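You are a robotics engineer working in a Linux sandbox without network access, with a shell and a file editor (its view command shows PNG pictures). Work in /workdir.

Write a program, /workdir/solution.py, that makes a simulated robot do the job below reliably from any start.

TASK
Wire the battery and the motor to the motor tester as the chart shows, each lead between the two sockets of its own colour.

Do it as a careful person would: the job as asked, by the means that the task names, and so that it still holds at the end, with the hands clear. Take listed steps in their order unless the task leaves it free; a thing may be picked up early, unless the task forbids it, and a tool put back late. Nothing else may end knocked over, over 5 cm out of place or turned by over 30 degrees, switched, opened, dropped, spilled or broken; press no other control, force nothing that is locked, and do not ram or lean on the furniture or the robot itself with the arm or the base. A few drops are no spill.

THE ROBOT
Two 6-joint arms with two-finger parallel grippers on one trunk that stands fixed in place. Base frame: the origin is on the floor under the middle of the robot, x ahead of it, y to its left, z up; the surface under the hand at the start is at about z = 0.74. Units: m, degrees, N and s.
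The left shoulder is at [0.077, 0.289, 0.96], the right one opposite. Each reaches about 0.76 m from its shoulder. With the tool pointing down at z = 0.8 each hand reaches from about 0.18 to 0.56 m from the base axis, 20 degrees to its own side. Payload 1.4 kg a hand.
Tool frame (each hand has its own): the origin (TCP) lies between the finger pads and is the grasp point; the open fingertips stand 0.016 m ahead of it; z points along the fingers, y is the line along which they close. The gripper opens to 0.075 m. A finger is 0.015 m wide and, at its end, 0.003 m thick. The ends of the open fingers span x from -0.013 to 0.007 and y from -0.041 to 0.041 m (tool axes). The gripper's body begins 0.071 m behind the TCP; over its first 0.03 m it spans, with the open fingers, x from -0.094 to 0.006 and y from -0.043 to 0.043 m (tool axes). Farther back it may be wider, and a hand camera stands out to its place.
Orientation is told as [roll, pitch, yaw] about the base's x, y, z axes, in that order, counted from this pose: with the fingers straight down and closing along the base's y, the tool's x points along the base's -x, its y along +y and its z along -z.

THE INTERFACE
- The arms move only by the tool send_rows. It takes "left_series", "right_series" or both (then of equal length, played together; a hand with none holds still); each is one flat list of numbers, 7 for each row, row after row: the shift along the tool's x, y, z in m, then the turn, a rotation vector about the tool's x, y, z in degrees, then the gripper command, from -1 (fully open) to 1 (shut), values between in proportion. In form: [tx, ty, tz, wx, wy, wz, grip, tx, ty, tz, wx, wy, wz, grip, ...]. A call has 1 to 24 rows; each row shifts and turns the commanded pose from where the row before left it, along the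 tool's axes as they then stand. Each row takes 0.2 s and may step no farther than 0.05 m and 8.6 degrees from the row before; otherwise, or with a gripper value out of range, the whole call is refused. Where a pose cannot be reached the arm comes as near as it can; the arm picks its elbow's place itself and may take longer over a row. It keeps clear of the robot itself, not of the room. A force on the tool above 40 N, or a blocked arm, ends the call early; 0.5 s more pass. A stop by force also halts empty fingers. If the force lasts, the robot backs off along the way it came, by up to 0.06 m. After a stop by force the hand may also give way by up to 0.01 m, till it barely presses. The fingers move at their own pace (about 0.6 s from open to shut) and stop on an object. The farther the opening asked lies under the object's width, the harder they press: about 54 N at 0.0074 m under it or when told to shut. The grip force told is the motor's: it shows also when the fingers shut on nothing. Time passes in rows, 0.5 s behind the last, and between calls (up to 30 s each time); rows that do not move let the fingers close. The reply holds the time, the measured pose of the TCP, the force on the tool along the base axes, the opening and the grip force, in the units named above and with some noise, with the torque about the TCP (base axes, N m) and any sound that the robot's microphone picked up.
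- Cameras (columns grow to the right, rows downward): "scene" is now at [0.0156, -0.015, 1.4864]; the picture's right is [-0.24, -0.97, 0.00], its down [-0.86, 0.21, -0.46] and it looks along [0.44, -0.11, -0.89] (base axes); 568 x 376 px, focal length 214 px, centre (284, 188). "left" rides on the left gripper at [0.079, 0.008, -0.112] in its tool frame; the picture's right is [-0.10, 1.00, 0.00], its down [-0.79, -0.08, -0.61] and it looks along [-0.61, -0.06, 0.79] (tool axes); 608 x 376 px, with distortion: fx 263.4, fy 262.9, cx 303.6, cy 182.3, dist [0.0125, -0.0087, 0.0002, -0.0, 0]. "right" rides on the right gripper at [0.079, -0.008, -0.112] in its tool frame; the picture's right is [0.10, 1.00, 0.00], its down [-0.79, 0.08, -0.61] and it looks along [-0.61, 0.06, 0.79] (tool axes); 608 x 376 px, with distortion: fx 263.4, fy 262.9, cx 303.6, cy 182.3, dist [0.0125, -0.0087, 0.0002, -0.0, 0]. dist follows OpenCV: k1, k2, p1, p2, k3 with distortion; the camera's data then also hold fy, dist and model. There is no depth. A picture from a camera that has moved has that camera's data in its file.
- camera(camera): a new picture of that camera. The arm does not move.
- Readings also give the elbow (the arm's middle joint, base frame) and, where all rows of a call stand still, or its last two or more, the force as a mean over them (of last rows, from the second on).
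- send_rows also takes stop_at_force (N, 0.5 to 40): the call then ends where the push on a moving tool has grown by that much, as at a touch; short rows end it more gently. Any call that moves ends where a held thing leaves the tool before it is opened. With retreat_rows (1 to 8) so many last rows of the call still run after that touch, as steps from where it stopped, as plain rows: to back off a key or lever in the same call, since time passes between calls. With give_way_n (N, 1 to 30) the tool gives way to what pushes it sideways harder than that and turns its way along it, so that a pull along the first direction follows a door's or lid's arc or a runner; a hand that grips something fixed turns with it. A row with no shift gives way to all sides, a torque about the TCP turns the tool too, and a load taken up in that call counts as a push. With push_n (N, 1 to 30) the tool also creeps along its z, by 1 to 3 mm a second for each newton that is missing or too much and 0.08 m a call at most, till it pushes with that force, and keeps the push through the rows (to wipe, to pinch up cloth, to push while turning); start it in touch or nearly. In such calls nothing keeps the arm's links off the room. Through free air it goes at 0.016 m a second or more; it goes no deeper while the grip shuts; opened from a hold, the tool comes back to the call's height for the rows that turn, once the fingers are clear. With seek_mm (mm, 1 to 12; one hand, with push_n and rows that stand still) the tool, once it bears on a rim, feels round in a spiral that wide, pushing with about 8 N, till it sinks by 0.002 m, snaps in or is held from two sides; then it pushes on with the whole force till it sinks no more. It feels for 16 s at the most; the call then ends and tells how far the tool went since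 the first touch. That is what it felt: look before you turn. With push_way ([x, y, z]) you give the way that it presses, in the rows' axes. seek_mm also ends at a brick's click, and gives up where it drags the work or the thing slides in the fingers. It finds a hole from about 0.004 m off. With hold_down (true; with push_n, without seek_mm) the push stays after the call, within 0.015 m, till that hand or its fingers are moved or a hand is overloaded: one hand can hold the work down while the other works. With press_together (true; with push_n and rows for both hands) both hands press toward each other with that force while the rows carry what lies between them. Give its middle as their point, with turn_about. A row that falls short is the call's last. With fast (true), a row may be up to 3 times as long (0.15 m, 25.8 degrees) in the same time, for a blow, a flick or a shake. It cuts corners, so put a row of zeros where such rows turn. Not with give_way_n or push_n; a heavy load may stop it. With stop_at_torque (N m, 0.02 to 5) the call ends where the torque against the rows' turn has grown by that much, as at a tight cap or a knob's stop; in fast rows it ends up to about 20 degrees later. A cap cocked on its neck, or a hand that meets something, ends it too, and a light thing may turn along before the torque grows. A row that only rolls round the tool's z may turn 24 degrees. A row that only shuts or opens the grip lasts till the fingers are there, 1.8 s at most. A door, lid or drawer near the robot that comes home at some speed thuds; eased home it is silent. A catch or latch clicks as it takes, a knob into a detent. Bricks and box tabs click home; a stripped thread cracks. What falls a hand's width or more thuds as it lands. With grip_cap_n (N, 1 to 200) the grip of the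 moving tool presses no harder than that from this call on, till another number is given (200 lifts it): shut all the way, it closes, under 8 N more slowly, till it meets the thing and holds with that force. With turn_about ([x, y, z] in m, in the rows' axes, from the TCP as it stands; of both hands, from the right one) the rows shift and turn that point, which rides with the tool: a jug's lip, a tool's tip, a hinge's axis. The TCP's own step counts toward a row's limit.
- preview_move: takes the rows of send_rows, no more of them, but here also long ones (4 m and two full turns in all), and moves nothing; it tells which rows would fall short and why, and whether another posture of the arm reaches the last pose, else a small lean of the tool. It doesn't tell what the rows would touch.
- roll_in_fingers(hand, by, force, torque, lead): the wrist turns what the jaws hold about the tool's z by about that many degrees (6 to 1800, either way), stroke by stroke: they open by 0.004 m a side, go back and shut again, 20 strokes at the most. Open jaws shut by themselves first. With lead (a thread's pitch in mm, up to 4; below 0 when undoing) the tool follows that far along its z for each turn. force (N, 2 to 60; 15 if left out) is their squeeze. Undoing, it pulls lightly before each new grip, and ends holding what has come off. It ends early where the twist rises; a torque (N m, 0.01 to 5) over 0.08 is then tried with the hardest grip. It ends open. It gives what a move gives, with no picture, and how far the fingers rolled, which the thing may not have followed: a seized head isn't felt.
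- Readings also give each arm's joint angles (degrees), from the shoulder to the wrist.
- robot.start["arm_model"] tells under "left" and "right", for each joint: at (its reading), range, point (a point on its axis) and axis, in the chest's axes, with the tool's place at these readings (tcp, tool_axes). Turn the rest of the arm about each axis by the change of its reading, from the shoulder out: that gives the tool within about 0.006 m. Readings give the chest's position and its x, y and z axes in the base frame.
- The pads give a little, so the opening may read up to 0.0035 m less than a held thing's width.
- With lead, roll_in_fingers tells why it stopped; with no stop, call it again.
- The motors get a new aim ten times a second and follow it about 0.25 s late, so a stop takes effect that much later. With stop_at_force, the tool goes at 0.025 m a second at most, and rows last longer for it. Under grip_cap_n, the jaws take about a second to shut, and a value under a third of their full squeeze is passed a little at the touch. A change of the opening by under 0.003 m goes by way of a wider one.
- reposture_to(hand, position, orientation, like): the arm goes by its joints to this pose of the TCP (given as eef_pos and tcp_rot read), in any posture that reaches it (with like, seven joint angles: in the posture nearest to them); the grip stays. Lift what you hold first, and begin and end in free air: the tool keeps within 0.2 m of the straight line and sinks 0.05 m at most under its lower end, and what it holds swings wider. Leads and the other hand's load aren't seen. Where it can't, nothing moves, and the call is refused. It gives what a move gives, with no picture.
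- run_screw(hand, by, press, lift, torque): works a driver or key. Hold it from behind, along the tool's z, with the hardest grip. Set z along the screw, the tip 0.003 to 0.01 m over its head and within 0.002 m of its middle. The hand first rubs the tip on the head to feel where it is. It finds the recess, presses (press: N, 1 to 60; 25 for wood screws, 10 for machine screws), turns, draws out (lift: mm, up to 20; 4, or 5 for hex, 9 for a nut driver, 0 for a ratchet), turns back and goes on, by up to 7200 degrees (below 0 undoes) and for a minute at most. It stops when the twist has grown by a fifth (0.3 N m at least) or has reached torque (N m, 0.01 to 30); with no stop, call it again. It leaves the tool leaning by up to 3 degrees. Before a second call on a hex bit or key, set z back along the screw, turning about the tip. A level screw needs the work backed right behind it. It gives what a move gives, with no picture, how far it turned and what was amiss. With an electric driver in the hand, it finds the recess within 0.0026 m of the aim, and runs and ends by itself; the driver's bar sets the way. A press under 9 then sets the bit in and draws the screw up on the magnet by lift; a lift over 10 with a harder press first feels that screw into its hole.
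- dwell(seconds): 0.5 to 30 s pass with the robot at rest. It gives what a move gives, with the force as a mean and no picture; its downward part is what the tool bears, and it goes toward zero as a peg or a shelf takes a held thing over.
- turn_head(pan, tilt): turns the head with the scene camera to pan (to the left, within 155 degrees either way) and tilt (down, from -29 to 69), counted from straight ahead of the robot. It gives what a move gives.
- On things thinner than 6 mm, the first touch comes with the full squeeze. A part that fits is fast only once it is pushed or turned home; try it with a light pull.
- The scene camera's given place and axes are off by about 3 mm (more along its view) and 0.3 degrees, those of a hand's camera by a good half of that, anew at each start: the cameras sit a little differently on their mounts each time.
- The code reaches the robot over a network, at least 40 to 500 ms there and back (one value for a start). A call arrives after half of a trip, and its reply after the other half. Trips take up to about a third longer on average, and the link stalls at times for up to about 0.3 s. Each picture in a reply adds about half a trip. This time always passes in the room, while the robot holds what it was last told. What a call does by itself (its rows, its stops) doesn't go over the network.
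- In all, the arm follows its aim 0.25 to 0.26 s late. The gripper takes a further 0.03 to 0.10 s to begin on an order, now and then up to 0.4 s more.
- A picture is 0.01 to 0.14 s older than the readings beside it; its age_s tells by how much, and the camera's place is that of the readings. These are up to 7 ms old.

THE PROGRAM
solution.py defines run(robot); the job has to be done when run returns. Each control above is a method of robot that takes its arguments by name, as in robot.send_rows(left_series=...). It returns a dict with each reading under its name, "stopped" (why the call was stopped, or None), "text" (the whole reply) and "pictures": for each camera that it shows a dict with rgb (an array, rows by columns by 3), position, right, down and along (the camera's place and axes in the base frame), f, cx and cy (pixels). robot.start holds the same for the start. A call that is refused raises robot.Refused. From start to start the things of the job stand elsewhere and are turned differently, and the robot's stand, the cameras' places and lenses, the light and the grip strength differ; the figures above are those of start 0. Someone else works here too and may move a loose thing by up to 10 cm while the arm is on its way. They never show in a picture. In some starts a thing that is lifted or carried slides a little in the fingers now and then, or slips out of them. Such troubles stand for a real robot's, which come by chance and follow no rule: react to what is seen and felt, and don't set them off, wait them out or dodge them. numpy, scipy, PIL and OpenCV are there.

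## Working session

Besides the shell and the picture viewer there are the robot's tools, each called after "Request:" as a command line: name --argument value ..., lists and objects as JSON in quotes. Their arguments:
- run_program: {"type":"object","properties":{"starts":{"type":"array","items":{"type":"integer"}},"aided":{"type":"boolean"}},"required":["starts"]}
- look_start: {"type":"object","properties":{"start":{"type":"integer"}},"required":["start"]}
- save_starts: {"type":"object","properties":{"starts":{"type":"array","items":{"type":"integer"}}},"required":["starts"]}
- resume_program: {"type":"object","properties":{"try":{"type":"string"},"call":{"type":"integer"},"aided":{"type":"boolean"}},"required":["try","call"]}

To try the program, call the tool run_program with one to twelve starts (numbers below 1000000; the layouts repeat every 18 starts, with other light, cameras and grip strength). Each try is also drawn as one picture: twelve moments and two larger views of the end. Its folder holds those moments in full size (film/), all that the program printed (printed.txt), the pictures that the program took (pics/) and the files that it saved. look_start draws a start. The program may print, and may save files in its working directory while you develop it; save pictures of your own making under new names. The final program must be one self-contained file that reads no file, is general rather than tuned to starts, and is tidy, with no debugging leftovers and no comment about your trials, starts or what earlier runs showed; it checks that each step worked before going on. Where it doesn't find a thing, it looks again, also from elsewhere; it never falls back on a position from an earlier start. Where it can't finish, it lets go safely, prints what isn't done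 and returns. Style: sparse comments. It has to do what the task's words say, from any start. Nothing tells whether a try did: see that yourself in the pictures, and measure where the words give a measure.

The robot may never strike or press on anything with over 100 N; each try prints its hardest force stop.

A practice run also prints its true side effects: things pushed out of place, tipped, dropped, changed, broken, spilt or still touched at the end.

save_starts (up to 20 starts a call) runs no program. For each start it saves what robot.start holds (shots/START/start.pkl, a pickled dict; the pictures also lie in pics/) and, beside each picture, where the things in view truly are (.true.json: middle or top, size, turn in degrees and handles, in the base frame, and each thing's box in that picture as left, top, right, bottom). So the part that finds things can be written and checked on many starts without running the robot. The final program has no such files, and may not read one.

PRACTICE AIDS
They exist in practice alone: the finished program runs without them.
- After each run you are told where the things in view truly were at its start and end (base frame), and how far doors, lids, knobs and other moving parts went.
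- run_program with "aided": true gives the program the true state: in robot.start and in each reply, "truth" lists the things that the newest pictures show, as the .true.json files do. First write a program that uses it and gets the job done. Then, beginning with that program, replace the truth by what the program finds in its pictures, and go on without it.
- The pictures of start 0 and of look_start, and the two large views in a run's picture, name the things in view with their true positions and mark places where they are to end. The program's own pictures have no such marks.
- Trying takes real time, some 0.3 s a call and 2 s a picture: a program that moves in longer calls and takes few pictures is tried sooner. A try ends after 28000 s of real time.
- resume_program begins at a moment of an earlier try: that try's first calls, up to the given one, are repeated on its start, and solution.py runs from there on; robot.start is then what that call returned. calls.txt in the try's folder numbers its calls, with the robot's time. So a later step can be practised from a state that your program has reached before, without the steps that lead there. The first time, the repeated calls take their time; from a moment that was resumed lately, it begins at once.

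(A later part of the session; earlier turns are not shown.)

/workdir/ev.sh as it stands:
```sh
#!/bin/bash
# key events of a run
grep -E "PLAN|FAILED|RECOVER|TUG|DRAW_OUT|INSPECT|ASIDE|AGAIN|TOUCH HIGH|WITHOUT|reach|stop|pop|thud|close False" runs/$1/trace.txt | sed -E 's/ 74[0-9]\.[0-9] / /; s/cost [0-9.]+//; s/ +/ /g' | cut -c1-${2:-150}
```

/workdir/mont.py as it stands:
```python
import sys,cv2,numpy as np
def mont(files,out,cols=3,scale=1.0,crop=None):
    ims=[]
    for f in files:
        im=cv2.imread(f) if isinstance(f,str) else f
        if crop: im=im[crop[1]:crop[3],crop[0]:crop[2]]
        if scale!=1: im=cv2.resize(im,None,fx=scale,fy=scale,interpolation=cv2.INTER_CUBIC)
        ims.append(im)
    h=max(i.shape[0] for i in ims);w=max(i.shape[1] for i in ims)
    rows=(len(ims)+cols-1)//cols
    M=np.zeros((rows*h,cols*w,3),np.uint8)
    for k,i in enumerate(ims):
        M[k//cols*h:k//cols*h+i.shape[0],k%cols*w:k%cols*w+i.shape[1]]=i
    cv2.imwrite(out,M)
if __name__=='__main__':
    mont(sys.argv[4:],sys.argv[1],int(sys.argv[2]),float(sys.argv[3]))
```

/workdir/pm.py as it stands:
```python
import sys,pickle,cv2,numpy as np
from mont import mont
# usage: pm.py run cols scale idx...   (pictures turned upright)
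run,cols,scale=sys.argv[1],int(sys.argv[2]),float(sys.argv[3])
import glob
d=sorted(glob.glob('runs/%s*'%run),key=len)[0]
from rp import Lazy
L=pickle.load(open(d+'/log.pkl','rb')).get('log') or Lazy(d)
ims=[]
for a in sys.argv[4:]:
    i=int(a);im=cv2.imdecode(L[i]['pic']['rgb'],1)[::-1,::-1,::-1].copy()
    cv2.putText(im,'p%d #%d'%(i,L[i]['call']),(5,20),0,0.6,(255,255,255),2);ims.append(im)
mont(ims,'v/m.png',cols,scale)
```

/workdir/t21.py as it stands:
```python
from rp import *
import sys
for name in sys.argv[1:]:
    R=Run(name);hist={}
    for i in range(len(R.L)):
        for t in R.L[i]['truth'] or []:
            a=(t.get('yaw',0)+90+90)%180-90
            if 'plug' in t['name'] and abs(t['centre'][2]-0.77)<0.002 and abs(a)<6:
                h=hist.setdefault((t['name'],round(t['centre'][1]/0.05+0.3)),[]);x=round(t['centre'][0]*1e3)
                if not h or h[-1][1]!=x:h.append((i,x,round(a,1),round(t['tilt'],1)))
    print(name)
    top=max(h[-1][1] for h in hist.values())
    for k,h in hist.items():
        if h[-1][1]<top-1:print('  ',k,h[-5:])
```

```bash
cd /workdir; ./ev.sh 017_start28 140; python3 t21.py 017_start28 017_start18 017_start24
```

```text
#16 p6 t=20 PLAN right blue (356 -124 y-13 p0.3) lean 20 tester blu[358 -129 746 y-13 t90] blu[347 -176 746 y-13 t90]
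#45 p12 t=64 PLAN right blue (355 -191 y-47 p0.2) lean 20 motor blu[431 -96 770 y0 t91] blu[363 -193 746 y-46 t90]
#73 p18 t=109 PLAN right yellow (379 -247 y-34 p0.1) lean 20 tester yel[388 -246 746 y-34 t90] yel[361 -286 746 y-34 t90]
 #103 p25 AGAIN ('tester', 'yellow') 8.0 1
 #125 p27 IN WITHOUT SNAP ('tester', 'yellow') yel[428 -124 770 y0 t90] yel[358 -269 746 y-57 t90]
#131 p28 t=203 INSPECT 3
 #145 p34 AGAIN ('tester', 'yellow') 11.9 1
 #175 p37 AGAIN ('motor', 'blue') 14.0 1
 #194 p39 AGAIN ('tester', 'blue') 14.1 1
#208 p40 t=315 PLAN right yellow (347 -269 y-59 p0.2) lean 20 motor yel[428 -124 770 y0 t90] yel[358 -269 746 y-57 t90]
#238 p46 t=359 PLAN right orange (386 -7 y10 p0.2) lean 20 tester ora[381 42 746 y12 t90] ora[391 -5 746 y11 t90]
#268 p52 t=407 PLAN right orange (334 16 y58 p0.5) lean 20 motor ora[338 18 747 y60 t84] ora[431 -152 770 y0 t92]
#297 p58 t=461 PLAN right black (360 93 y-0 p0.5) lean 20 battery bla[363 142 746 y0 t90] bla[362 94 746 y0 t90]
#329 p65 t=505 PLAN right black (374 152 y38 p0.3) lean 20 tester bla[375 156 746 y40 t90] bla[431 70 770 y1 t91]
#392 p84 t=593 PLAN left red (325 -41 y-4 p0.3) lean 20 battery red[331 -39 746 y-3 t90] red[327 -85 746 y-4 t90]
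#424 p90 t=644 PLAN left red (319 -51 y-74 p0.4) lean 20 tester red[431 100 770 y1 t91] red[324 -49 746 y-72 t90]
 #432 p92 TOUCH HIGH 3.1
#455 p96 t=692 INSPECT 10
 #469 p101 AGAIN ('tester', 'yellow') 13.2 1
 #499 p104 AGAIN ('motor', 'orange') 13.9 1
 #518 p106 AGAIN ('battery', 'red') 14.0 1
 #537 p108 AGAIN ('motor', 'yellow') 14.0 1
 #556 p110 AGAIN ('tester', 'black') 14.0 1
 #575 p112 AGAIN ('battery', 'black') 14.4 1
 #594 p114 AGAIN ('motor', 'blue') 14.5 1
 #613 p116 AGAIN ('tester', 'orange') 14.6 1
 #632 p118 AGAIN ('tester', 'red') 14.7 1
 #651 p120 AGAIN ('tester', 'blue') 15.0 1
017_start28
   ('yellow plug', -2) [(23, 411, 0.0, 94), (24, 412, 0.0, 93), (26, 427, 0.0, 92), (27, 428, 0.0, 90)]
017_start18
   ('black plug', 3) [(62, 458, 2.0, 92), (63, 460, 2.0, 92), (65, 479, 1.0, 90)]
   ('orange plug', -4) [(77, 441, 1.0, 91)]
017_start24
   ('orange plug', -3) [(124, 510, -2.0, 92), (125, 529, -1.0, 90)]
```

```bash
cd /workdir; sed -n '/^#73 p18 t=109/,/^ *#175 p37/p' runs/017_start28/trace.txt | grep -v scan | cut -c1-175; sed -n '/^#455 p96 t=692/,/^ *#499 p104/p' runs/017_start28/trace.txt | cut -c1-140
```

```text
#73 p18 t=109 PLAN right yellow (379 -247 745.9 y-34 p0.1) lean 20  tester  cost 0.0 yel[388 -246 746 y-34 t90] yel[361 -286 746 y-34 t90]
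    #76 p19 follow True (379 -247 745.8 y-35 p1.5)
    #78 p20 follow True (379 -247 745.9 y-35 p1.8)
    #82 p20 soft w 11.6
    #83 p20 close True h 0.9 w 10.5
    #84 p21 watch far q0.85 (17 0 -21.2 y0 p24.9) w 10.5 world (385 -241 745.1 y-35 p4.6) yel[393 -240 746 y-32 t90] yel[361 -286 746 y-34 t90]
    #89 p22 watch far q0.69 (16 0 -18.3 y0 p22.9) w 10.6 world (378 -135 767.0 y-2 p-1.2) yel[386 -135 766 y-1 t94] yel[360 -283 746 y-45 t90]
    #91 p23 watch near q0.54 (16 0 -18.4 y1 p22.7) w 10.6 world (403 -119 770.5 y-1 p-0.7) yel[411 -117 770 y0 t94] yel[358 -270 746 y-54 t90]
    #93 p24 watch near q0.58 (16 0 -18.2 y1 p22.6) w 10.6 world (405 -122 770.2 y-1 p0.2) yel[412 -120 769 y0 t93] yel[358 -270 746 y-54 t90]
    #95 p25 watch near q0.58 (16 0 -18.1 y1 p22.6) w 10.6 world (405 -126 769.3 y-1 p0.1) yel[412 -125 768 y-1 t93] yel[358 -270 746 y-54 t90]
    #97 p25 push 4 from [-1.3 -0.1  0.3] depth 5.1 [ 6.7 -0.6  0. ] [-4.7, 0.8, 0.3]
    #98 p25 push 13 from [ 6.7 -0.6  0. ] depth 9.0 [14.2 -2.   1.5] [-12.9, -1.7, 2.3]
    #99 p25 push 15 from [14.2 -2.   1.5] depth 8.7 [14.7 -2.3  1.8] [-14.1, 1.4, 6.0]
    #100 p25 push 17 from [14.7 -2.3  1.8] depth 9.3 [16.1 -2.8  2.4] [-18.7, -0.3, -0.5]
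    #101 p25 push 3 from [16.1 -2.8  2.4] depth 10.4 [11.6 -0.8 -0.2] [-6.9, -0.6, 1.6]
    #102 p25 push 16 from [11.6 -0.8 -0.2] depth 9.1 [15.5 -2.3  2.4] [-13.6, 0.5, 1.3]
    #103 p25 push 0 from [15.5 -2.3  2.4] depth 10.0 [10.   1.2  0.3] [-1.3, -0.7, -1.2]
    #103 p25 AGAIN ('tester', 'yellow') 8.0 1
    #107 p26 soft w 11.5
    #108 p26 close True h 23.9 w 10.6
    #109 p26 push 13 from [8.  0.1 0.1] depth 8.1 [13.3 -2.4  2. ] [-12.1, 0.4, 3.2]
    #110 p26 push 15 from [13.3 -2.4  2. ] depth 7.9 [13.9 -2.9  2. ] [-14.5, 1.1, 7.0]
    #111 p26 push 17 from [13.9 -2.9  2. ] depth 8.4 [15.2 -3.3  2.5] [-18.8, -0.7, 0.0]
    #112 p26 push 3 from [15.2 -3.3  2.5] depth 9.8 [11.  -1.   0.4] [-4.6, -1.2, 5.5]
    #113 p26 push 16 from [11.  -1.   0.4] depth 8.4 [14.8 -2.6  2.3] [-14.6, 0.7, 4.3]
    #114 p26 push 0 from [14.8 -2.6  2.3] depth 9.5 [9.5 0.4 0.5] [-1.8, -1.0, 0.0]
    #118 p27 soft w 11.4
    #119 p27 close True h 24.6 w 10.8
    #120 p27 push 13 from [11.1  1.4 -0.7] depth 10.7 [15.9 -2.2  1.7] [-10.1, 1.0, 0.7]
    #121 p27 push 15 from [15.9 -2.2  1.7] depth 10.4 [16.4 -2.4  2.1] [-10.1, 1.0, 2.1]
    #122 p27 push 17 from [16.4 -2.4  2.1] depth 10.8 [17.6 -3.3  2.1] [-16.8, 0.1, -3.7]
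    #123 p27 push 3 from [17.6 -3.3  2.1] depth 11.8 [13.  -0.6  0.2] [-1.2, 1.2, -1.5]
    #124 p27 push 16 from [13.  -0.6  0.2] depth 10.6 [17.  -2.7  2.4] [-11.8, 1.4, -0.4]
    #125 p27 push 0 from [17.  -2.7  2.4] depth 11.3 [11.3  0.4 -0.1] [-0.2, -1.4, -1.7]
    #125 p27 IN WITHOUT SNAP ('tester', 'yellow') yel[428 -124 770 y0 t90] yel[358 -269 746 y-57 t90]
#131 p28 t=203 INSPECT 3
    #133 p29 depth tester blue 13.7
    #135 p30 depth tester blue 14.3
    #135 p30 depth tester yellow 10.8
    #137 p31 depth tester blue 14.5
    #137 p31 depth tester yellow 12.8
    #139 p32 depth motor blue 13.4
    #141 p33 depth tester yellow 12.2
    #141 p33 depth motor blue 14.5
    #145 p34 AGAIN ('tester', 'yellow') 11.9 1
    #149 p35 soft w 11.7
    #150 p35 close True h 22.9 w 10.9
    #151 p35 push 13 from [13.1  0.1 -0.6] depth 12.4 [17.6 -2.7  1.8] [-7.9, 0.2, -1.6]
    #152 p35 push 15 from [17.6 -2.7  1.8] depth 12.3 [18.3 -3.2  2.1] [-10.5, 1.5, 2.6]
    #153 p35 push 17 from [18.3 -3.2  2.1] depth 12.5 [19.3 -3.6  1.9] [-18.7, -0.5, -0.2]
    #154 p35 push 3 from [19.3 -3.6  1.9] depth 13.8 [15.  -1.3  0. ] [-4.2, -2.4, 0.1]
    #155 p35 push 16 from [15.  -1.3  0. ] depth 12.5 [18.9 -3.2  2.1] [-12.7, 1.3, 0.9]
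    #156 p35 push 0 from [18.9 -3.2  2.1] depth 13.8 [13.8 -0.9 -0.7] [-2.3, 0.6, -0.6]
    #160 p36 soft w 11.6
    #161 p36 close True h 22.8 w 10.9
    #162 p36 push 13 from [11.9  0.2  0.2] depth 11.0 [16.2 -2.7  1.9] [-14.2, -1.2, 2.8]
    #163 p36 push 15 from [16.2 -2.7  1.9] depth 10.8 [16.8 -3.   2.5] [-13.5, 0.2, 4.7]
    #164 p36 push 17 from [16.8 -3.   2.5] depth 11.0 [17.8 -3.2  2.9] [-18.3, -1.8, -0.8]
    #165 p36 push 3 from [17.8 -3.2  2.9] depth 12.2 [13.4 -1.   0.7] [-4.2, -0.3, 1.7]
    #166 p36 push 16 from [13.4 -1.   0.7] depth 11.1 [17.5 -2.7  2.4] [-16.4, -2.1, 0.9]
    #167 p36 push 0 from [17.5 -2.7  2.4] depth 11.7 [11.7  1.   0.2] [-2.3, -1.6, 0.4]
    #175 p37 AGAIN ('motor', 'blue') 14.0 1
#455 p96 t=692 INSPECT 10
    #458 p97 depth battery red 14.0
    #458 p97 depth battery black 14.5
    #460 p98 depth battery black 14.4
    #460 p98 depth tester red 14.7
    #460 p98 depth tester blue 15.1
    #460 p98 depth tester yellow 14.5
    #463 p99 depth tester red 14.7
    #463 p99 depth tester black 14.0
    #463 p99 depth tester blue 14.9
    #463 p99 depth tester yellow 11.9
    #463 p99 depth tester orange 14.6
    #465 p100 depth tester orange 14.7
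    #465 p100 depth motor blue 14.5
    #465 p100 depth motor yellow 14.0
    #465 p100 depth motor orange 13.9
    #469 p101 AGAIN ('tester', 'yellow') 13.2 1
    #473 p102 soft w 11.6
    #474 p102 close True h 24.6 w 11.1
    #475 p102 push 13 from [11.6  0.2 -0.8] depth 11.1 [16.3 -2.6  1. ] [-12.8, -0.9, -0.2]
    #476 p102 push 15 from [16.3 -2.6  1. ] depth 11.1 [17.1 -2.8  2. ] [-10.6, 1.2, 2.1]
    #477 p102 push 17 from [17.1 -2.8  2. ] depth 10.9 [17.7 -3.6  1.9] [-17.9, -1.3, -5.2]
    #478 p102 push 3 from [17.7 -3.6  1.9] depth 12.1 [13.3 -1.3 -0.2] [-5.3, -1.2, -1.6]
    #479 p102 push 16 from [13.3 -1.3 -0.2] depth 10.8 [17.2 -3.   1.9] [-12.5, -0.5, 0.8]
    #480 p102 push 0 from [17.2 -3.   1.9] depth 11.4 [11.4  0.4 -0.8] [0.4, 1.1, -0.2]
    #484 p103 soft w 11.6
    #485 p103 close True h 24.9 w 10.8
    #486 p103 push 13 from [11.9  0.9 -0.9] depth 11.4 [16.6 -2.1  1. ] [-12.8, -2.3, -2.6]
    #487 p103 push 15 from [16.6 -2.1  1. ] depth 11.3 [17.3 -2.4  1.9] [-9.8, 2.3, 0.5]
    #488 p103 push 17 from [17.3 -2.4  1.9] depth 11.5 [18.3 -2.6  1.6] [-18.4, -2.7, -1.1]
    #489 p103 push 3 from [18.3 -2.6  1.6] depth 12.6 [13.8 -0.8 -0.3] [-4.0, -1.1, -2.8]
    #490 p103 push 16 from [13.8 -0.8 -0.3] depth 11.3 [17.7 -2.7  2.1] [-11.6, 0.9, -2.3]
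    #491 p103 push 0 from [17.7 -2.7  2.1] depth 12.2 [12.2  0.5 -0.4] [1.9, -0.2, -0.5]
    #499 p104 AGAIN ('motor', 'orange') 13.9 1
```

```bash
cd /workdir; python3 pm.py 017_start28 2 1.0 25 26 27 35 
```

```text
(no output)
```

View /workdir/v/m.png

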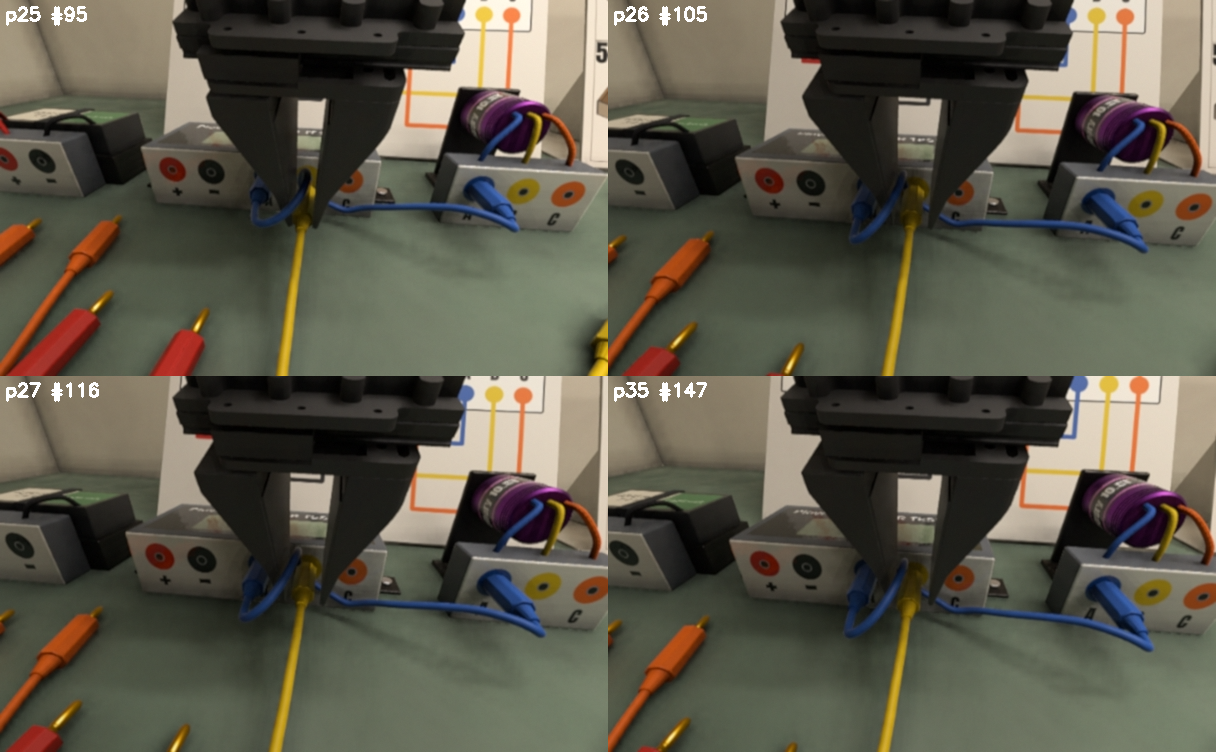

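```bash
cd /workdir; python3 pm.py 017_start28 2 1.0 20 21 22 23; cp v/m.png v/m1.png; sed -n '/^#201 p46 t=428/,/^#291 p77/p' runs/017_start31/trace.txt | grep -v scan | cut -c1-175 | head -48;  python3 pm.py 017_start31 2 1.0 50 51 56 70 114 115
```

```text
#201 p46 t=428 PLAN right yellow (333 -292 746.0 y32 p-0.0) lean 20  tester  cost 0.0 yel[301 -244 746 y28 t90] yel[324 -286 746 y28 t90]
    #204 p47 follow True (337 -289 745.9 y29 p1.4)
    #206 p48 follow True (337 -288 746.0 y29 p1.8)
    #209 p48 soft w 11.2
    #210 p48 close True h 0.2 w 10.7
    #211 p49 watch far q1.00 (9 0 -16.4 y-0 p21.7) w 10.7 world (338 -287 745.2 y28 p1.6) yel[301 -244 746 y28 t90] yel[324 -286 746 y28 t90]
    #216 p50 watch far q1.00 (10 0 -16.6 y0 p21.2) w 10.8 world (444 -129 766.8 y1 p0.0) yel[394 -191 746 y-64 t87] yel[433 -127 767 y0 t91]
    #218 p51 watch near q0.94 (10 0 -16.7 y0 p21.1) w 10.8 world (458 -129 765.9 y1 p2.0) yel[394 -191 746 y-64 t87] yel[447 -127 766 y0 t89]
    #220 p52 watch near q1.00 (10 0 -16.7 y0 p21.1) w 10.8 world (465 -129 766.8 y1 p1.5) yel[395 -191 747 y-63 t88] yel[454 -127 767 y0 t89]
    #222 p53 watch near q0.92 (10 0 -16.7 y0 p21.1) w 10.8 world (470 -128 769.3 y0 p0.5) yel[393 -192 747 y-66 t88] yel[459 -126 770 y0 t90]
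    #224 p53 push 4 from [-3.1 -1.3  0. ] depth 2.6 [ 4.2 -1.3  1.4] [-6.4, -1.1, 1.2]
    #225 p54 watch TOUCH q0.83 (9 0 -15.4 y0 p21.4) w 10.8 world (476 -127 771.7 y1 p0.5) yel[390 -195 747 y-76 t87] yel[468 -125 772 y0 t90]
    #228 p55 watch far q0.66 (9 0 -15.3 y1 p21.0) w 10.8 world (459 -126 770.4 y-0 p-5.0) yel[388 -196 746 y-84 t86] yel[451 -125 770 y-1 t95]
    #230 p56 watch near q1.00 (9 0 -15.4 y1 p20.9) w 10.8 world (463 -125 770.3 y0 p0.6) yel[388 -196 746 y-84 t86] yel[455 -124 770 y-1 t90]
    #232 p56 push 4 from [-7.7 -0.5 -2.2] depth 1.9 [ 3.5 -1.9 -0.7] [-7.2, -3.1, 3.3]
    #233 p57 watch TOUCH q0.75 (9 0 -14.7 y1 p20.8) w 10.8 world (475 -125 769.2 y1 p0.4) yel[388 -196 747 y-83 t86] yel[467 -124 769 y0 t90]
    #236 p58 watch far q0.94 (9 0 -15.0 y1 p21.1) w 10.8 world (436 -122 767.0 y0 p-1.7) yel[389 -196 746 y-83 t86] yel[428 -121 766 y0 t92]
    #238 p59 watch near q0.96 (9 0 -15.1 y1 p21.2) w 10.8 world (448 -123 763.5 y1 p3.8) yel[390 -194 746 y-80 t86] yel[441 -123 763 y0 t87]
    #240 p60 watch near q0.89 (9 0 -15.3 y1 p21.3) w 10.8 world (456 -121 762.3 y1 p3.5) yel[390 -194 746 y-80 t86] yel[448 -121 762 y0 t87]
    #242 p61 watch near q1.00 (9 0 -15.3 y1 p21.4) w 10.8 world (461 -121 764.6 y1 p2.6) yel[390 -194 746 y-80 t86] yel[453 -121 764 y0 t88]
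    #244 p61 push 4 from [-9.7  1.6 -2.5] depth -0.6 [1.  1.5 0.7] [-14.8, 1.2, 2.2]
    #245 p62 watch TOUCH q0.92 (9 0 -15.8 y1 p21.3) w 10.8 world (474 -123 767.1 y1 p0.6) yel[391 -194 747 y-84 t86] yel[465 -123 767 y0 t90]
    #248 p63 watch far q0.65 (9 0 -15.7 y1 p21.3) w 10.8 world (472 -127 772.2 y-1 p-5.5) yel[392 -195 747 y-86 t85] yel[463 -127 772 y-2 t96]
    #250 p64 watch near q0.83 (9 0 -15.6 y1 p21.3) w 10.8 world (469 -124 776.5 y0 p-0.8) yel[392 -195 747 y-86 t85] yel[461 -124 776 y-1 t92]
    #252 p65 watch near q0.83 (9 0 -15.5 y1 p21.3) w 10.8 world (469 -124 773.6 y1 p-0.1) yel[392 -195 747 y-87 t85] yel[461 -124 773 y0 t91]
    #254 p65 push 4 from [-1.9  0.1 -0.1] depth 2.7 [ 4.3  0.4 -1.8] [-5.2, -1.1, -0.8]
    #255 p66 watch TOUCH q0.83 (9 0 -15.2 y1 p21.1) w 10.8 world (477 -124 771.0 y1 p0.3) yel[392 -195 747 y-86 t85] yel[469 -124 771 y0 t90]
    #258 p67 watch far q0.94 (9 0 -15.4 y1 p21.2) w 10.8 world (436 -127 764.6 y1 p1.0) yel[401 -187 746 y-68 t86] yel[428 -127 764 y0 t90]
    #260 p68 watch near q1.00 (9 0 -15.5 y1 p21.3) w 10.8 world (452 -122 767.3 y1 p2.9) yel[401 -187 747 y-70 t86] yel[444 -122 767 y0 t88]
    #262 p69 watch near q1.00 (9 0 -15.6 y1 p21.3) w 10.8 world (465 -122 768.7 y1 p0.9) yel[401 -187 747 y-71 t86] yel[457 -123 769 y0 t90]
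    #264 p70 watch near q0.92 (9 0 -15.7 y1 p21.2) w 10.8 world (467 -122 769.2 y1 p0.6) yel[402 -187 747 y-71 t85] yel[459 -122 769 y0 t90]
    #266 p70 push 4 from [1.3 0.9 2. ] depth 1.5 [3.1 0.5 0.2] [-12.9, -2.5, 0.8]
    #267 p71 watch TOUCH q0.92 (9 0 -15.2 y1 p21.3) w 10.8 world (475 -120 770.7 y1 p0.6) yel[402 -188 747 y-77 t85] yel[467 -121 770 y0 t90]
    #270 p72 watch far q0.99 (9 0 -15.2 y1 p21.3) w 10.8 world (436 -125 767.5 y-1 p-2.1) yel[406 -182 747 y-67 t85] yel[428 -125 767 y-2 t93]
    #272 p73 watch near q1.00 (9 0 -15.4 y1 p21.2) w 10.8 world (461 -122 770.3 y1 p0.8) yel[406 -182 747 y-68 t85] yel[454 -123 770 y0 t90]
    #274 p74 watch near q1.00 (9 0 -15.5 y1 p21.2) w 10.8 world (464 -123 769.1 y1 p1.6) yel[406 -182 747 y-68 t85] yel[456 -124 769 y0 t89]
    #276 p75 watch near q0.92 (9 0 -15.6 y1 p21.1) w 10.8 world (465 -124 768.3 y1 p1.5) yel[406 -182 747 y-68 t85] yel[457 -125 768 y0 t89]
    #278 p75 push 4 from [-6.7  1.7 -2.1] depth 1.5 [ 3.1 -1.3  0.4] [-7.3, 4.1, 3.3]
    #279 p76 watch TOUCH q0.83 (9 0 -14.9 y1 p21.0) w 10.8 world (475 -128 770.0 y1 p-0.0) yel[409 -185 747 y-75 t84] yel[467 -129 769 y0 t90]
    #280 p76 PLUG_IN FAILED ('tester', 'yellow') yel[410 -186 747 y-76 t84] yel[467 -131 771 y-1 t94]
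    #280 p76 ASIDE yellow
    #291 p77 layers {('yellow', 'red')}
#291 p77 t=607 PLAN left red (417 -82 746.0 y23 p0.0) lean 20  battery  cost 0.2 red[411 -83 746 y23 t90] red[423 -121 746 y27 t90]
```

View /workdir/v/m1.png

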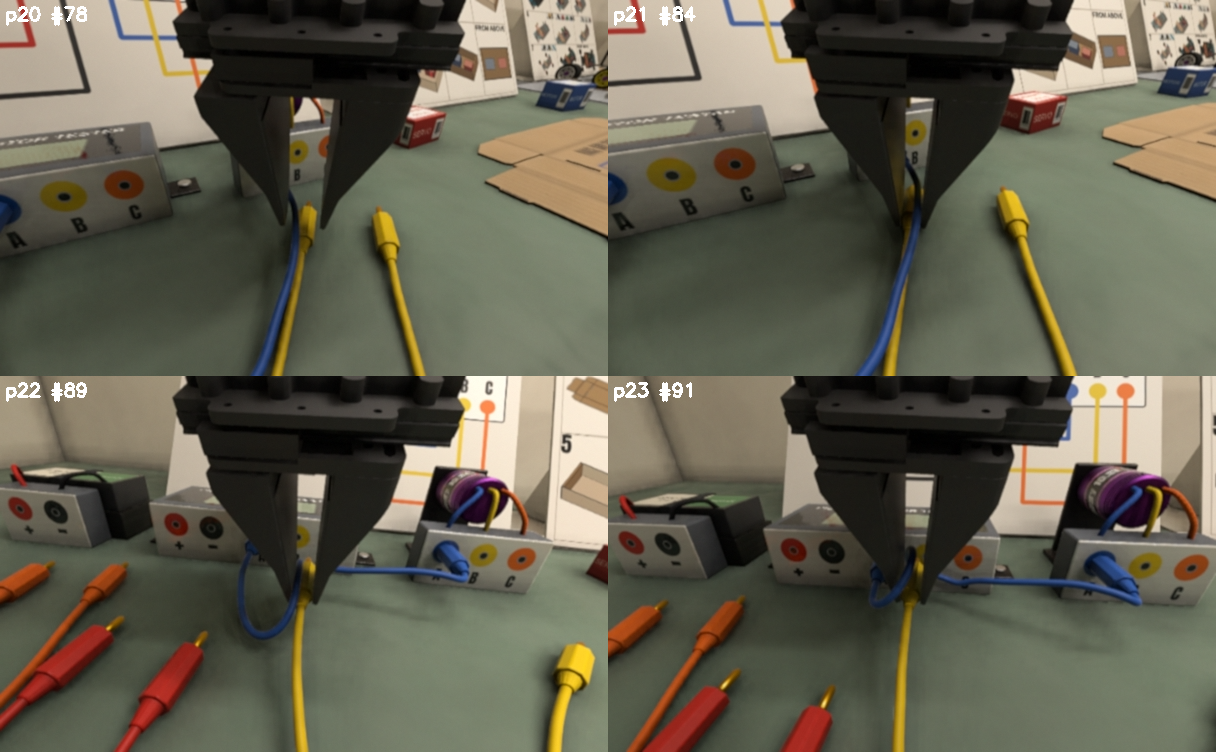

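View /workdir/v/m.png

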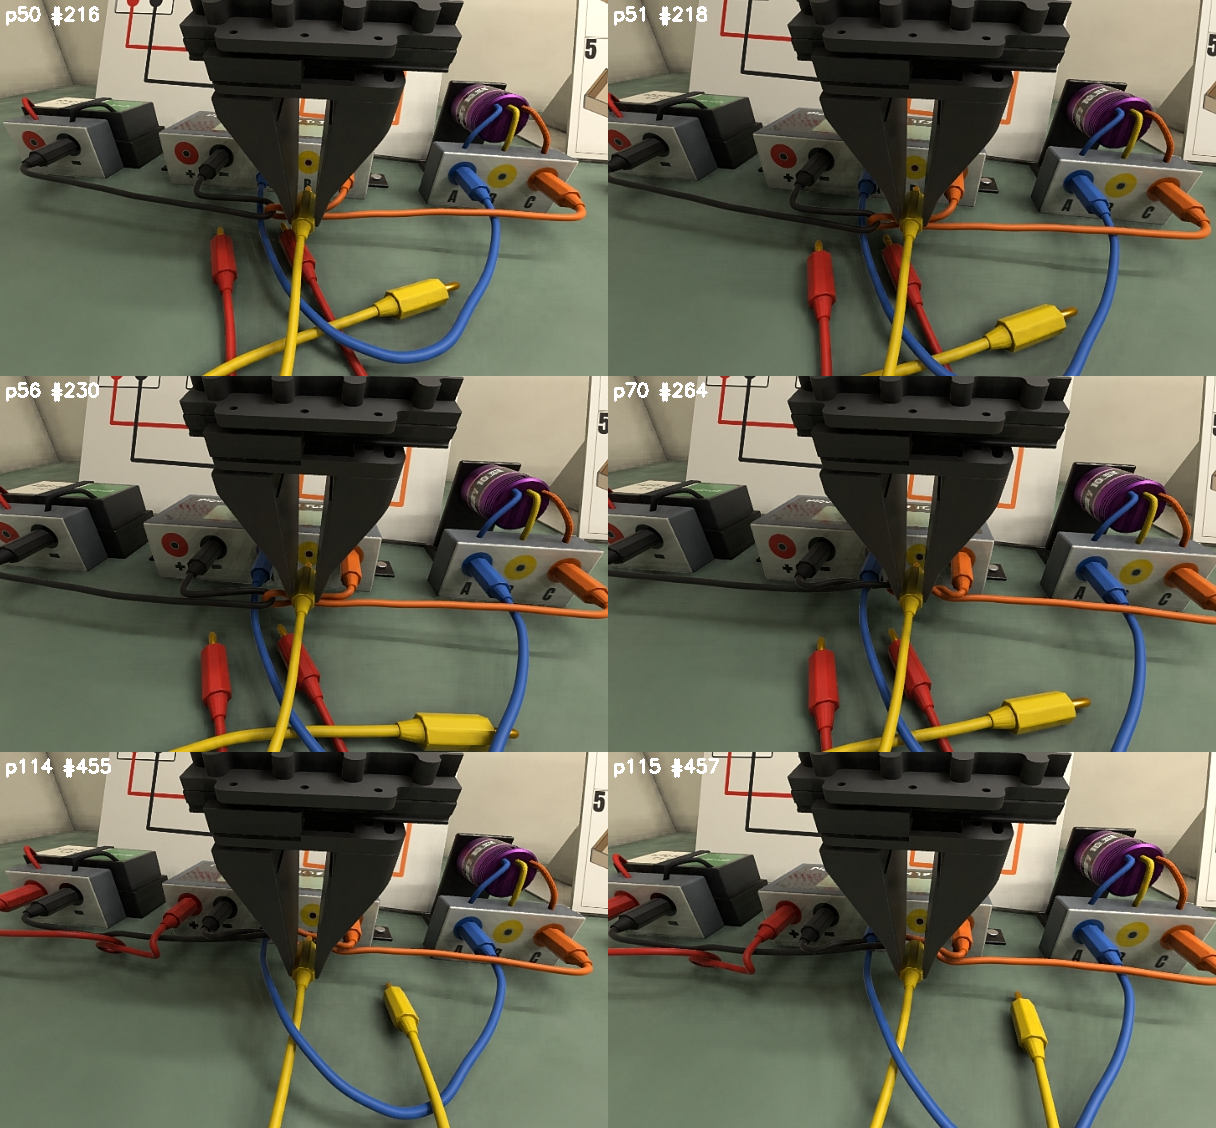

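```bash
cd /workdir; grep -n "layers" runs/017_start31/trace.txt | head; grep -n "layers" runs/016_start13/trace.txt | head -5; grep scan runs/017_start31/trace.txt | head -3 | cut -c1-400; python3 pm.py 017_start31 2 1.0 3 20 23 26 29 33 38 40
```

```text
3:    #7 p2 layers {('orange', 'black')}
7:    #16 p6 layers {('orange', 'black')}
28:    #50 p14 layers {('blue', 'red')}
63:    #108 p26 layers {('orange', 'red')}
82:    #139 p33 layers {('black', 'red')}
163:    #291 p77 layers {('yellow', 'red')}
3:    #7 p2 layers {('orange', 'black')}
9:    #20 p8 layers {('orange', 'black')}
29:    #51 p15 layers {('blue', 'red')}
65:    #111 p28 layers {('orange', 'red')}
83:    #140 p34 layers {('black', 'red')}
    #7 p2 scan left red(405 -144 y5 q0.87 c0.01 v0.00) bla(346 80 y28 q0.93 c0.00 v0.00) bla(321 118 y28 q0.91 c0.00 v0.00) blu(373 -240 y-1 q0.97 c0.00 v0.00) blu(373 -190 y-0 q0.88 c0.02 v0.00) yel(302 -312 y29 q0.93 c0.00 v0.00) yel(281 -266 y29 q0.91 c0.00 v0.00) ora(340 15 y-10 q0.97 c0.02 v0.00)
    #9 p3 scan left red(406 -130 y5 q0.89 c0.06 v0.00) red(402 -83 y5 q0.84 c0.02 v0.00) bla(347 91 y30 q0.97 c0.00 v0.00) bla(323 130 y29 q0.93 c0.00 v0.00) blu(374 -175 y-1 q0.95 c0.00 v0.00) blu(374 -223 y-1 q0.94 c0.00 v0.00) yel(302 -312 y29 q0.93 c0.00 v0.00) yel(281 -266 y29 q0.91 c0.00 v0.00) ora(332 -22 y-10 q0.96 c0.12 v0.00) ora(341 26 y-9 q0.95 c0.05 v0.00)
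    #16 p6 scan right red(404 -82 y6 q0.92 c0.00 v0.00) red(406 -130 y5 q0.89 c0.06 v0.00) bla(348 91 y29 q0.95 c0.00 v0.00) bla(323 131 y29 q0.94 c0.00 v0.00) blu(374 -175 y-1 q0.95 c0.00 v0.00) blu(380 -223 y0 q0.88 c0.09 v0.00) yel(292 -250 y29 q0.97 c0.00 v0.00) yel(314 -294 y30 q0.93 c0.00 v0.00) ora(335 -21 y-11 q0.98 c0.00 v0.00) ora(343 27 y-12 q0.97 c0.01 v0.00)
```

View /workdir/v/m.png

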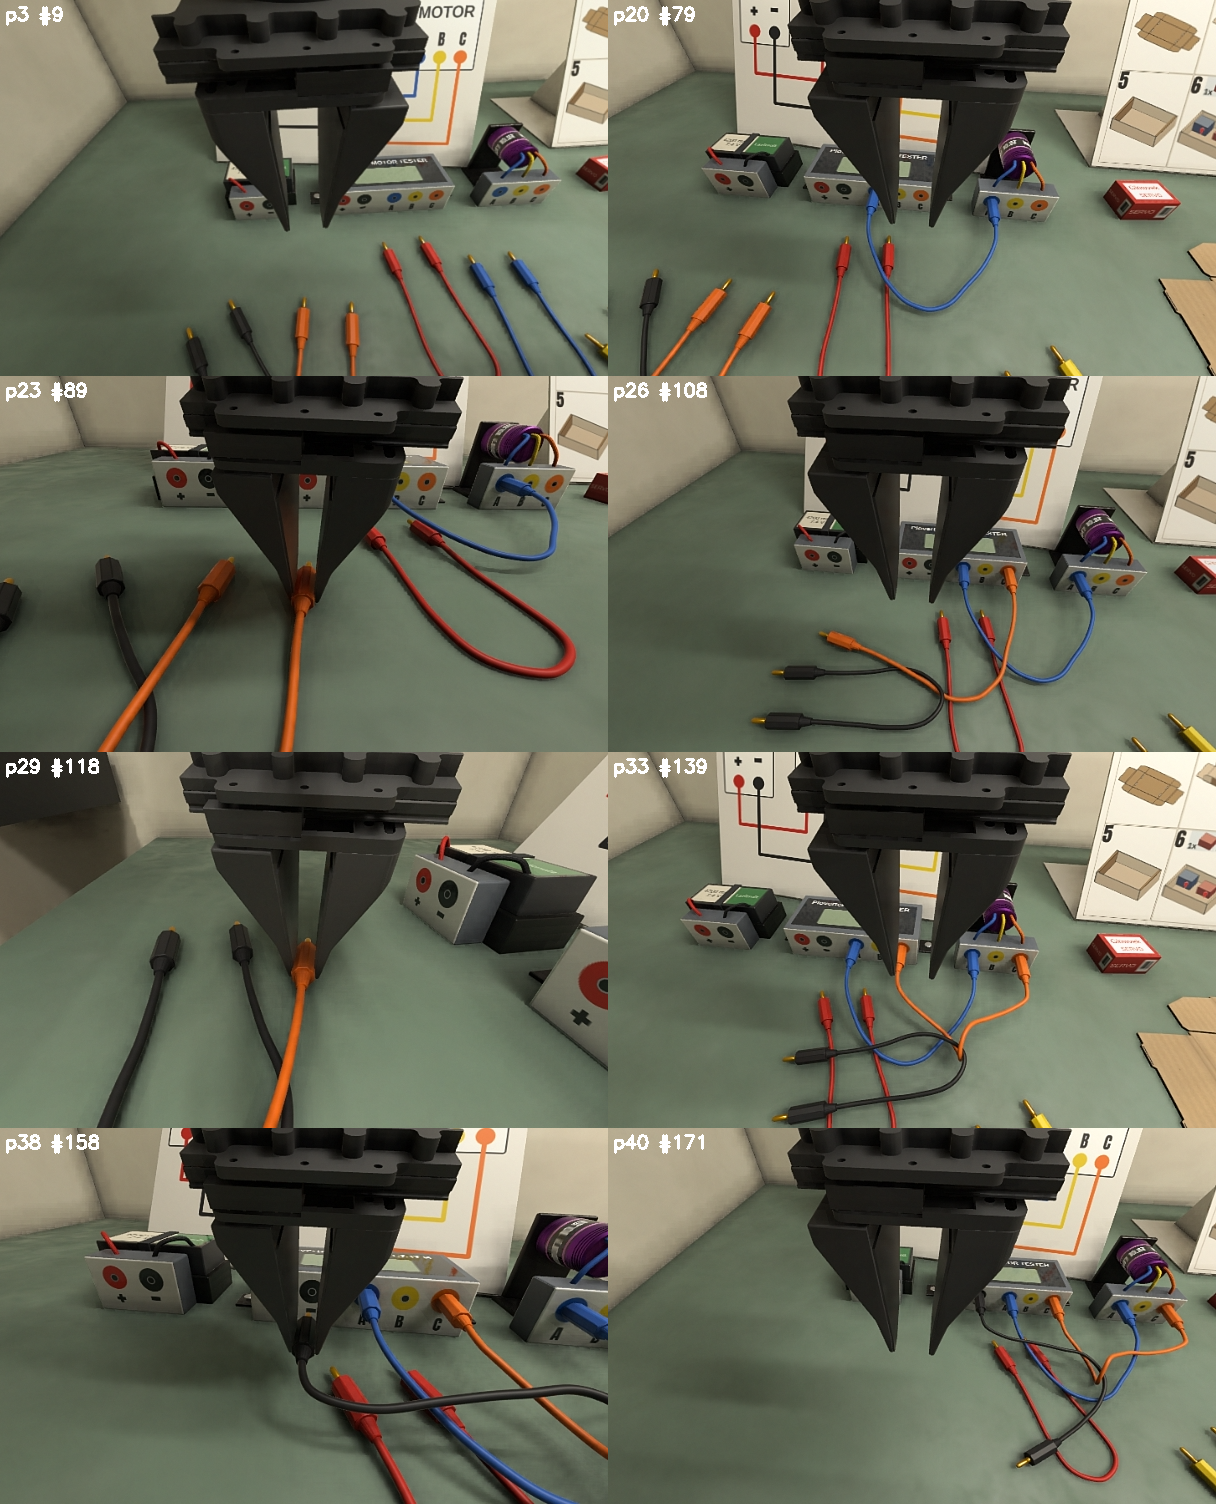

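```bash
cd /workdir; grep -E " p6[345] " runs/017_start18/trace.txt | grep -v scan | cut -c1-150 | head -32; grep -A16 "INSPECT 10" runs/017_start18/trace.txt | grep "black"; echo; grep -E " p12[45] " runs/017_start24/trace.txt | grep -v scan | cut -c1-150 | head -14; grep -A22 "INSPECT 10" runs/017_start24/trace.txt | grep -E "orange|AGAIN"
```

```text
    #280 p63 watch near q0.83 (10 -0 -16.9 y-0 p21.6) w 10.8 world (449 117 768.1 y1 p-0.5) bla[425 228 746 y33 t90] bla[460 121 769 y2 t92]
    #282 p64 watch near q0.83 (10 -0 -17.0 y-0 p21.6) w 10.8 world (450 116 771.3 y1 p0.0) bla[425 228 746 y35 t90] bla[461 120 773 y2 t91]
    #284 p64 push 4 from [-1.5 -0.3  0.8] depth 5.5 [ 7.1 -0.3 -0.1] [-2.0, -1.5, -3.2]
    #285 p64 push 13 from [ 7.1 -0.3 -0.1] depth 12.5 [17.7  0.3  1. ] [-10.0, -1.2, -1.1]
    #286 p64 push 15 from [17.7  0.3  1. ] depth 12.3 [18.3  0.1  2.2] [-8.4, -1.9, -1.5]
    #287 p64 push 17 from [18.3  0.1  2.2] depth 14.0 [20.8  0.4  2.2] [-14.0, 0.3, -7.1]
    #288 p64 push 3 from [20.8  0.4  2.2] depth 15.5 [16.7 -0.8 -0.5] [-2.6, -0.7, -4.8]
    #289 p64 push 16 from [16.7 -0.8 -0.5] depth 14.5 [20.9  0.3  2. ] [-10.1, -1.1, 1.3]
    #290 p64 push 0 from [20.9  0.3  2. ] depth 15.7 [15.7 -2.4 -0.5] [3.6, -0.2, -4.8]
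    #290 p64 IN ('battery', 'black') bla[425 229 746 y42 t90] bla[479 120 770 y2 t91]
    #296 p65 layers {('black', 'orange')}
#296 p65 t=549 PLAN left black (414 225 746.0 y42 p0.4) lean 20  tester  cost 0.0 bla[425 229 746 y42 t90] bla[479 120 770 y1 t90]
    #364 p80 depth battery black 13.7
    #366 p81 depth battery black 13.1
    #366 p81 depth tester black 14.3
    #369 p82 depth tester black 0.0
    #371 p83 depth tester black 14.8

    #519 p124 watch near q0.83 (6 -0 -12.5 y-1 p21.7) w 11.2 world (506 -137 770.6 y2 p-0.7) ora[510 -142 771 y-2 t92] ora[531 -2 770 y1 t90]
    #521 p124 push 4 from [-1.6  0.4  0.4] depth 5.6 [ 7.2 -0.8  0.2] [-6.9, -2.0, -0.8]
    #522 p124 push 13 from [ 7.2 -0.8  0.2] depth 12.3 [17.5 -1.1  2.4] [-10.0, -0.8, 0.2]
    #523 p124 push 16 from [17.5 -1.1  2.4] depth 12.3 [18.7 -1.3  3.3] [-11.2, 1.0, 0.5]
    #524 p124 push 0 from [18.7 -1.3  3.3] depth 13.3 [13.3 -0.6 -0.3] [0.1, 1.0, 1.5]
    #524 p124 IN ('motor', 'orange') ora[529 -143 770 y-1 t91] ora[531 -2 770 y1 t90]
#530 p125 t=858 RECOVER yellow yel[531 -115 770 y180 t91] yel[523 -137 746 y134 t90]
    #732 p195 depth tester orange 14.9
    #735 p196 depth tester orange 14.9
    #735 p196 depth motor orange 12.8
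    #737 p197 depth tester orange 15.0
    #737 p197 depth motor orange 13.2
```

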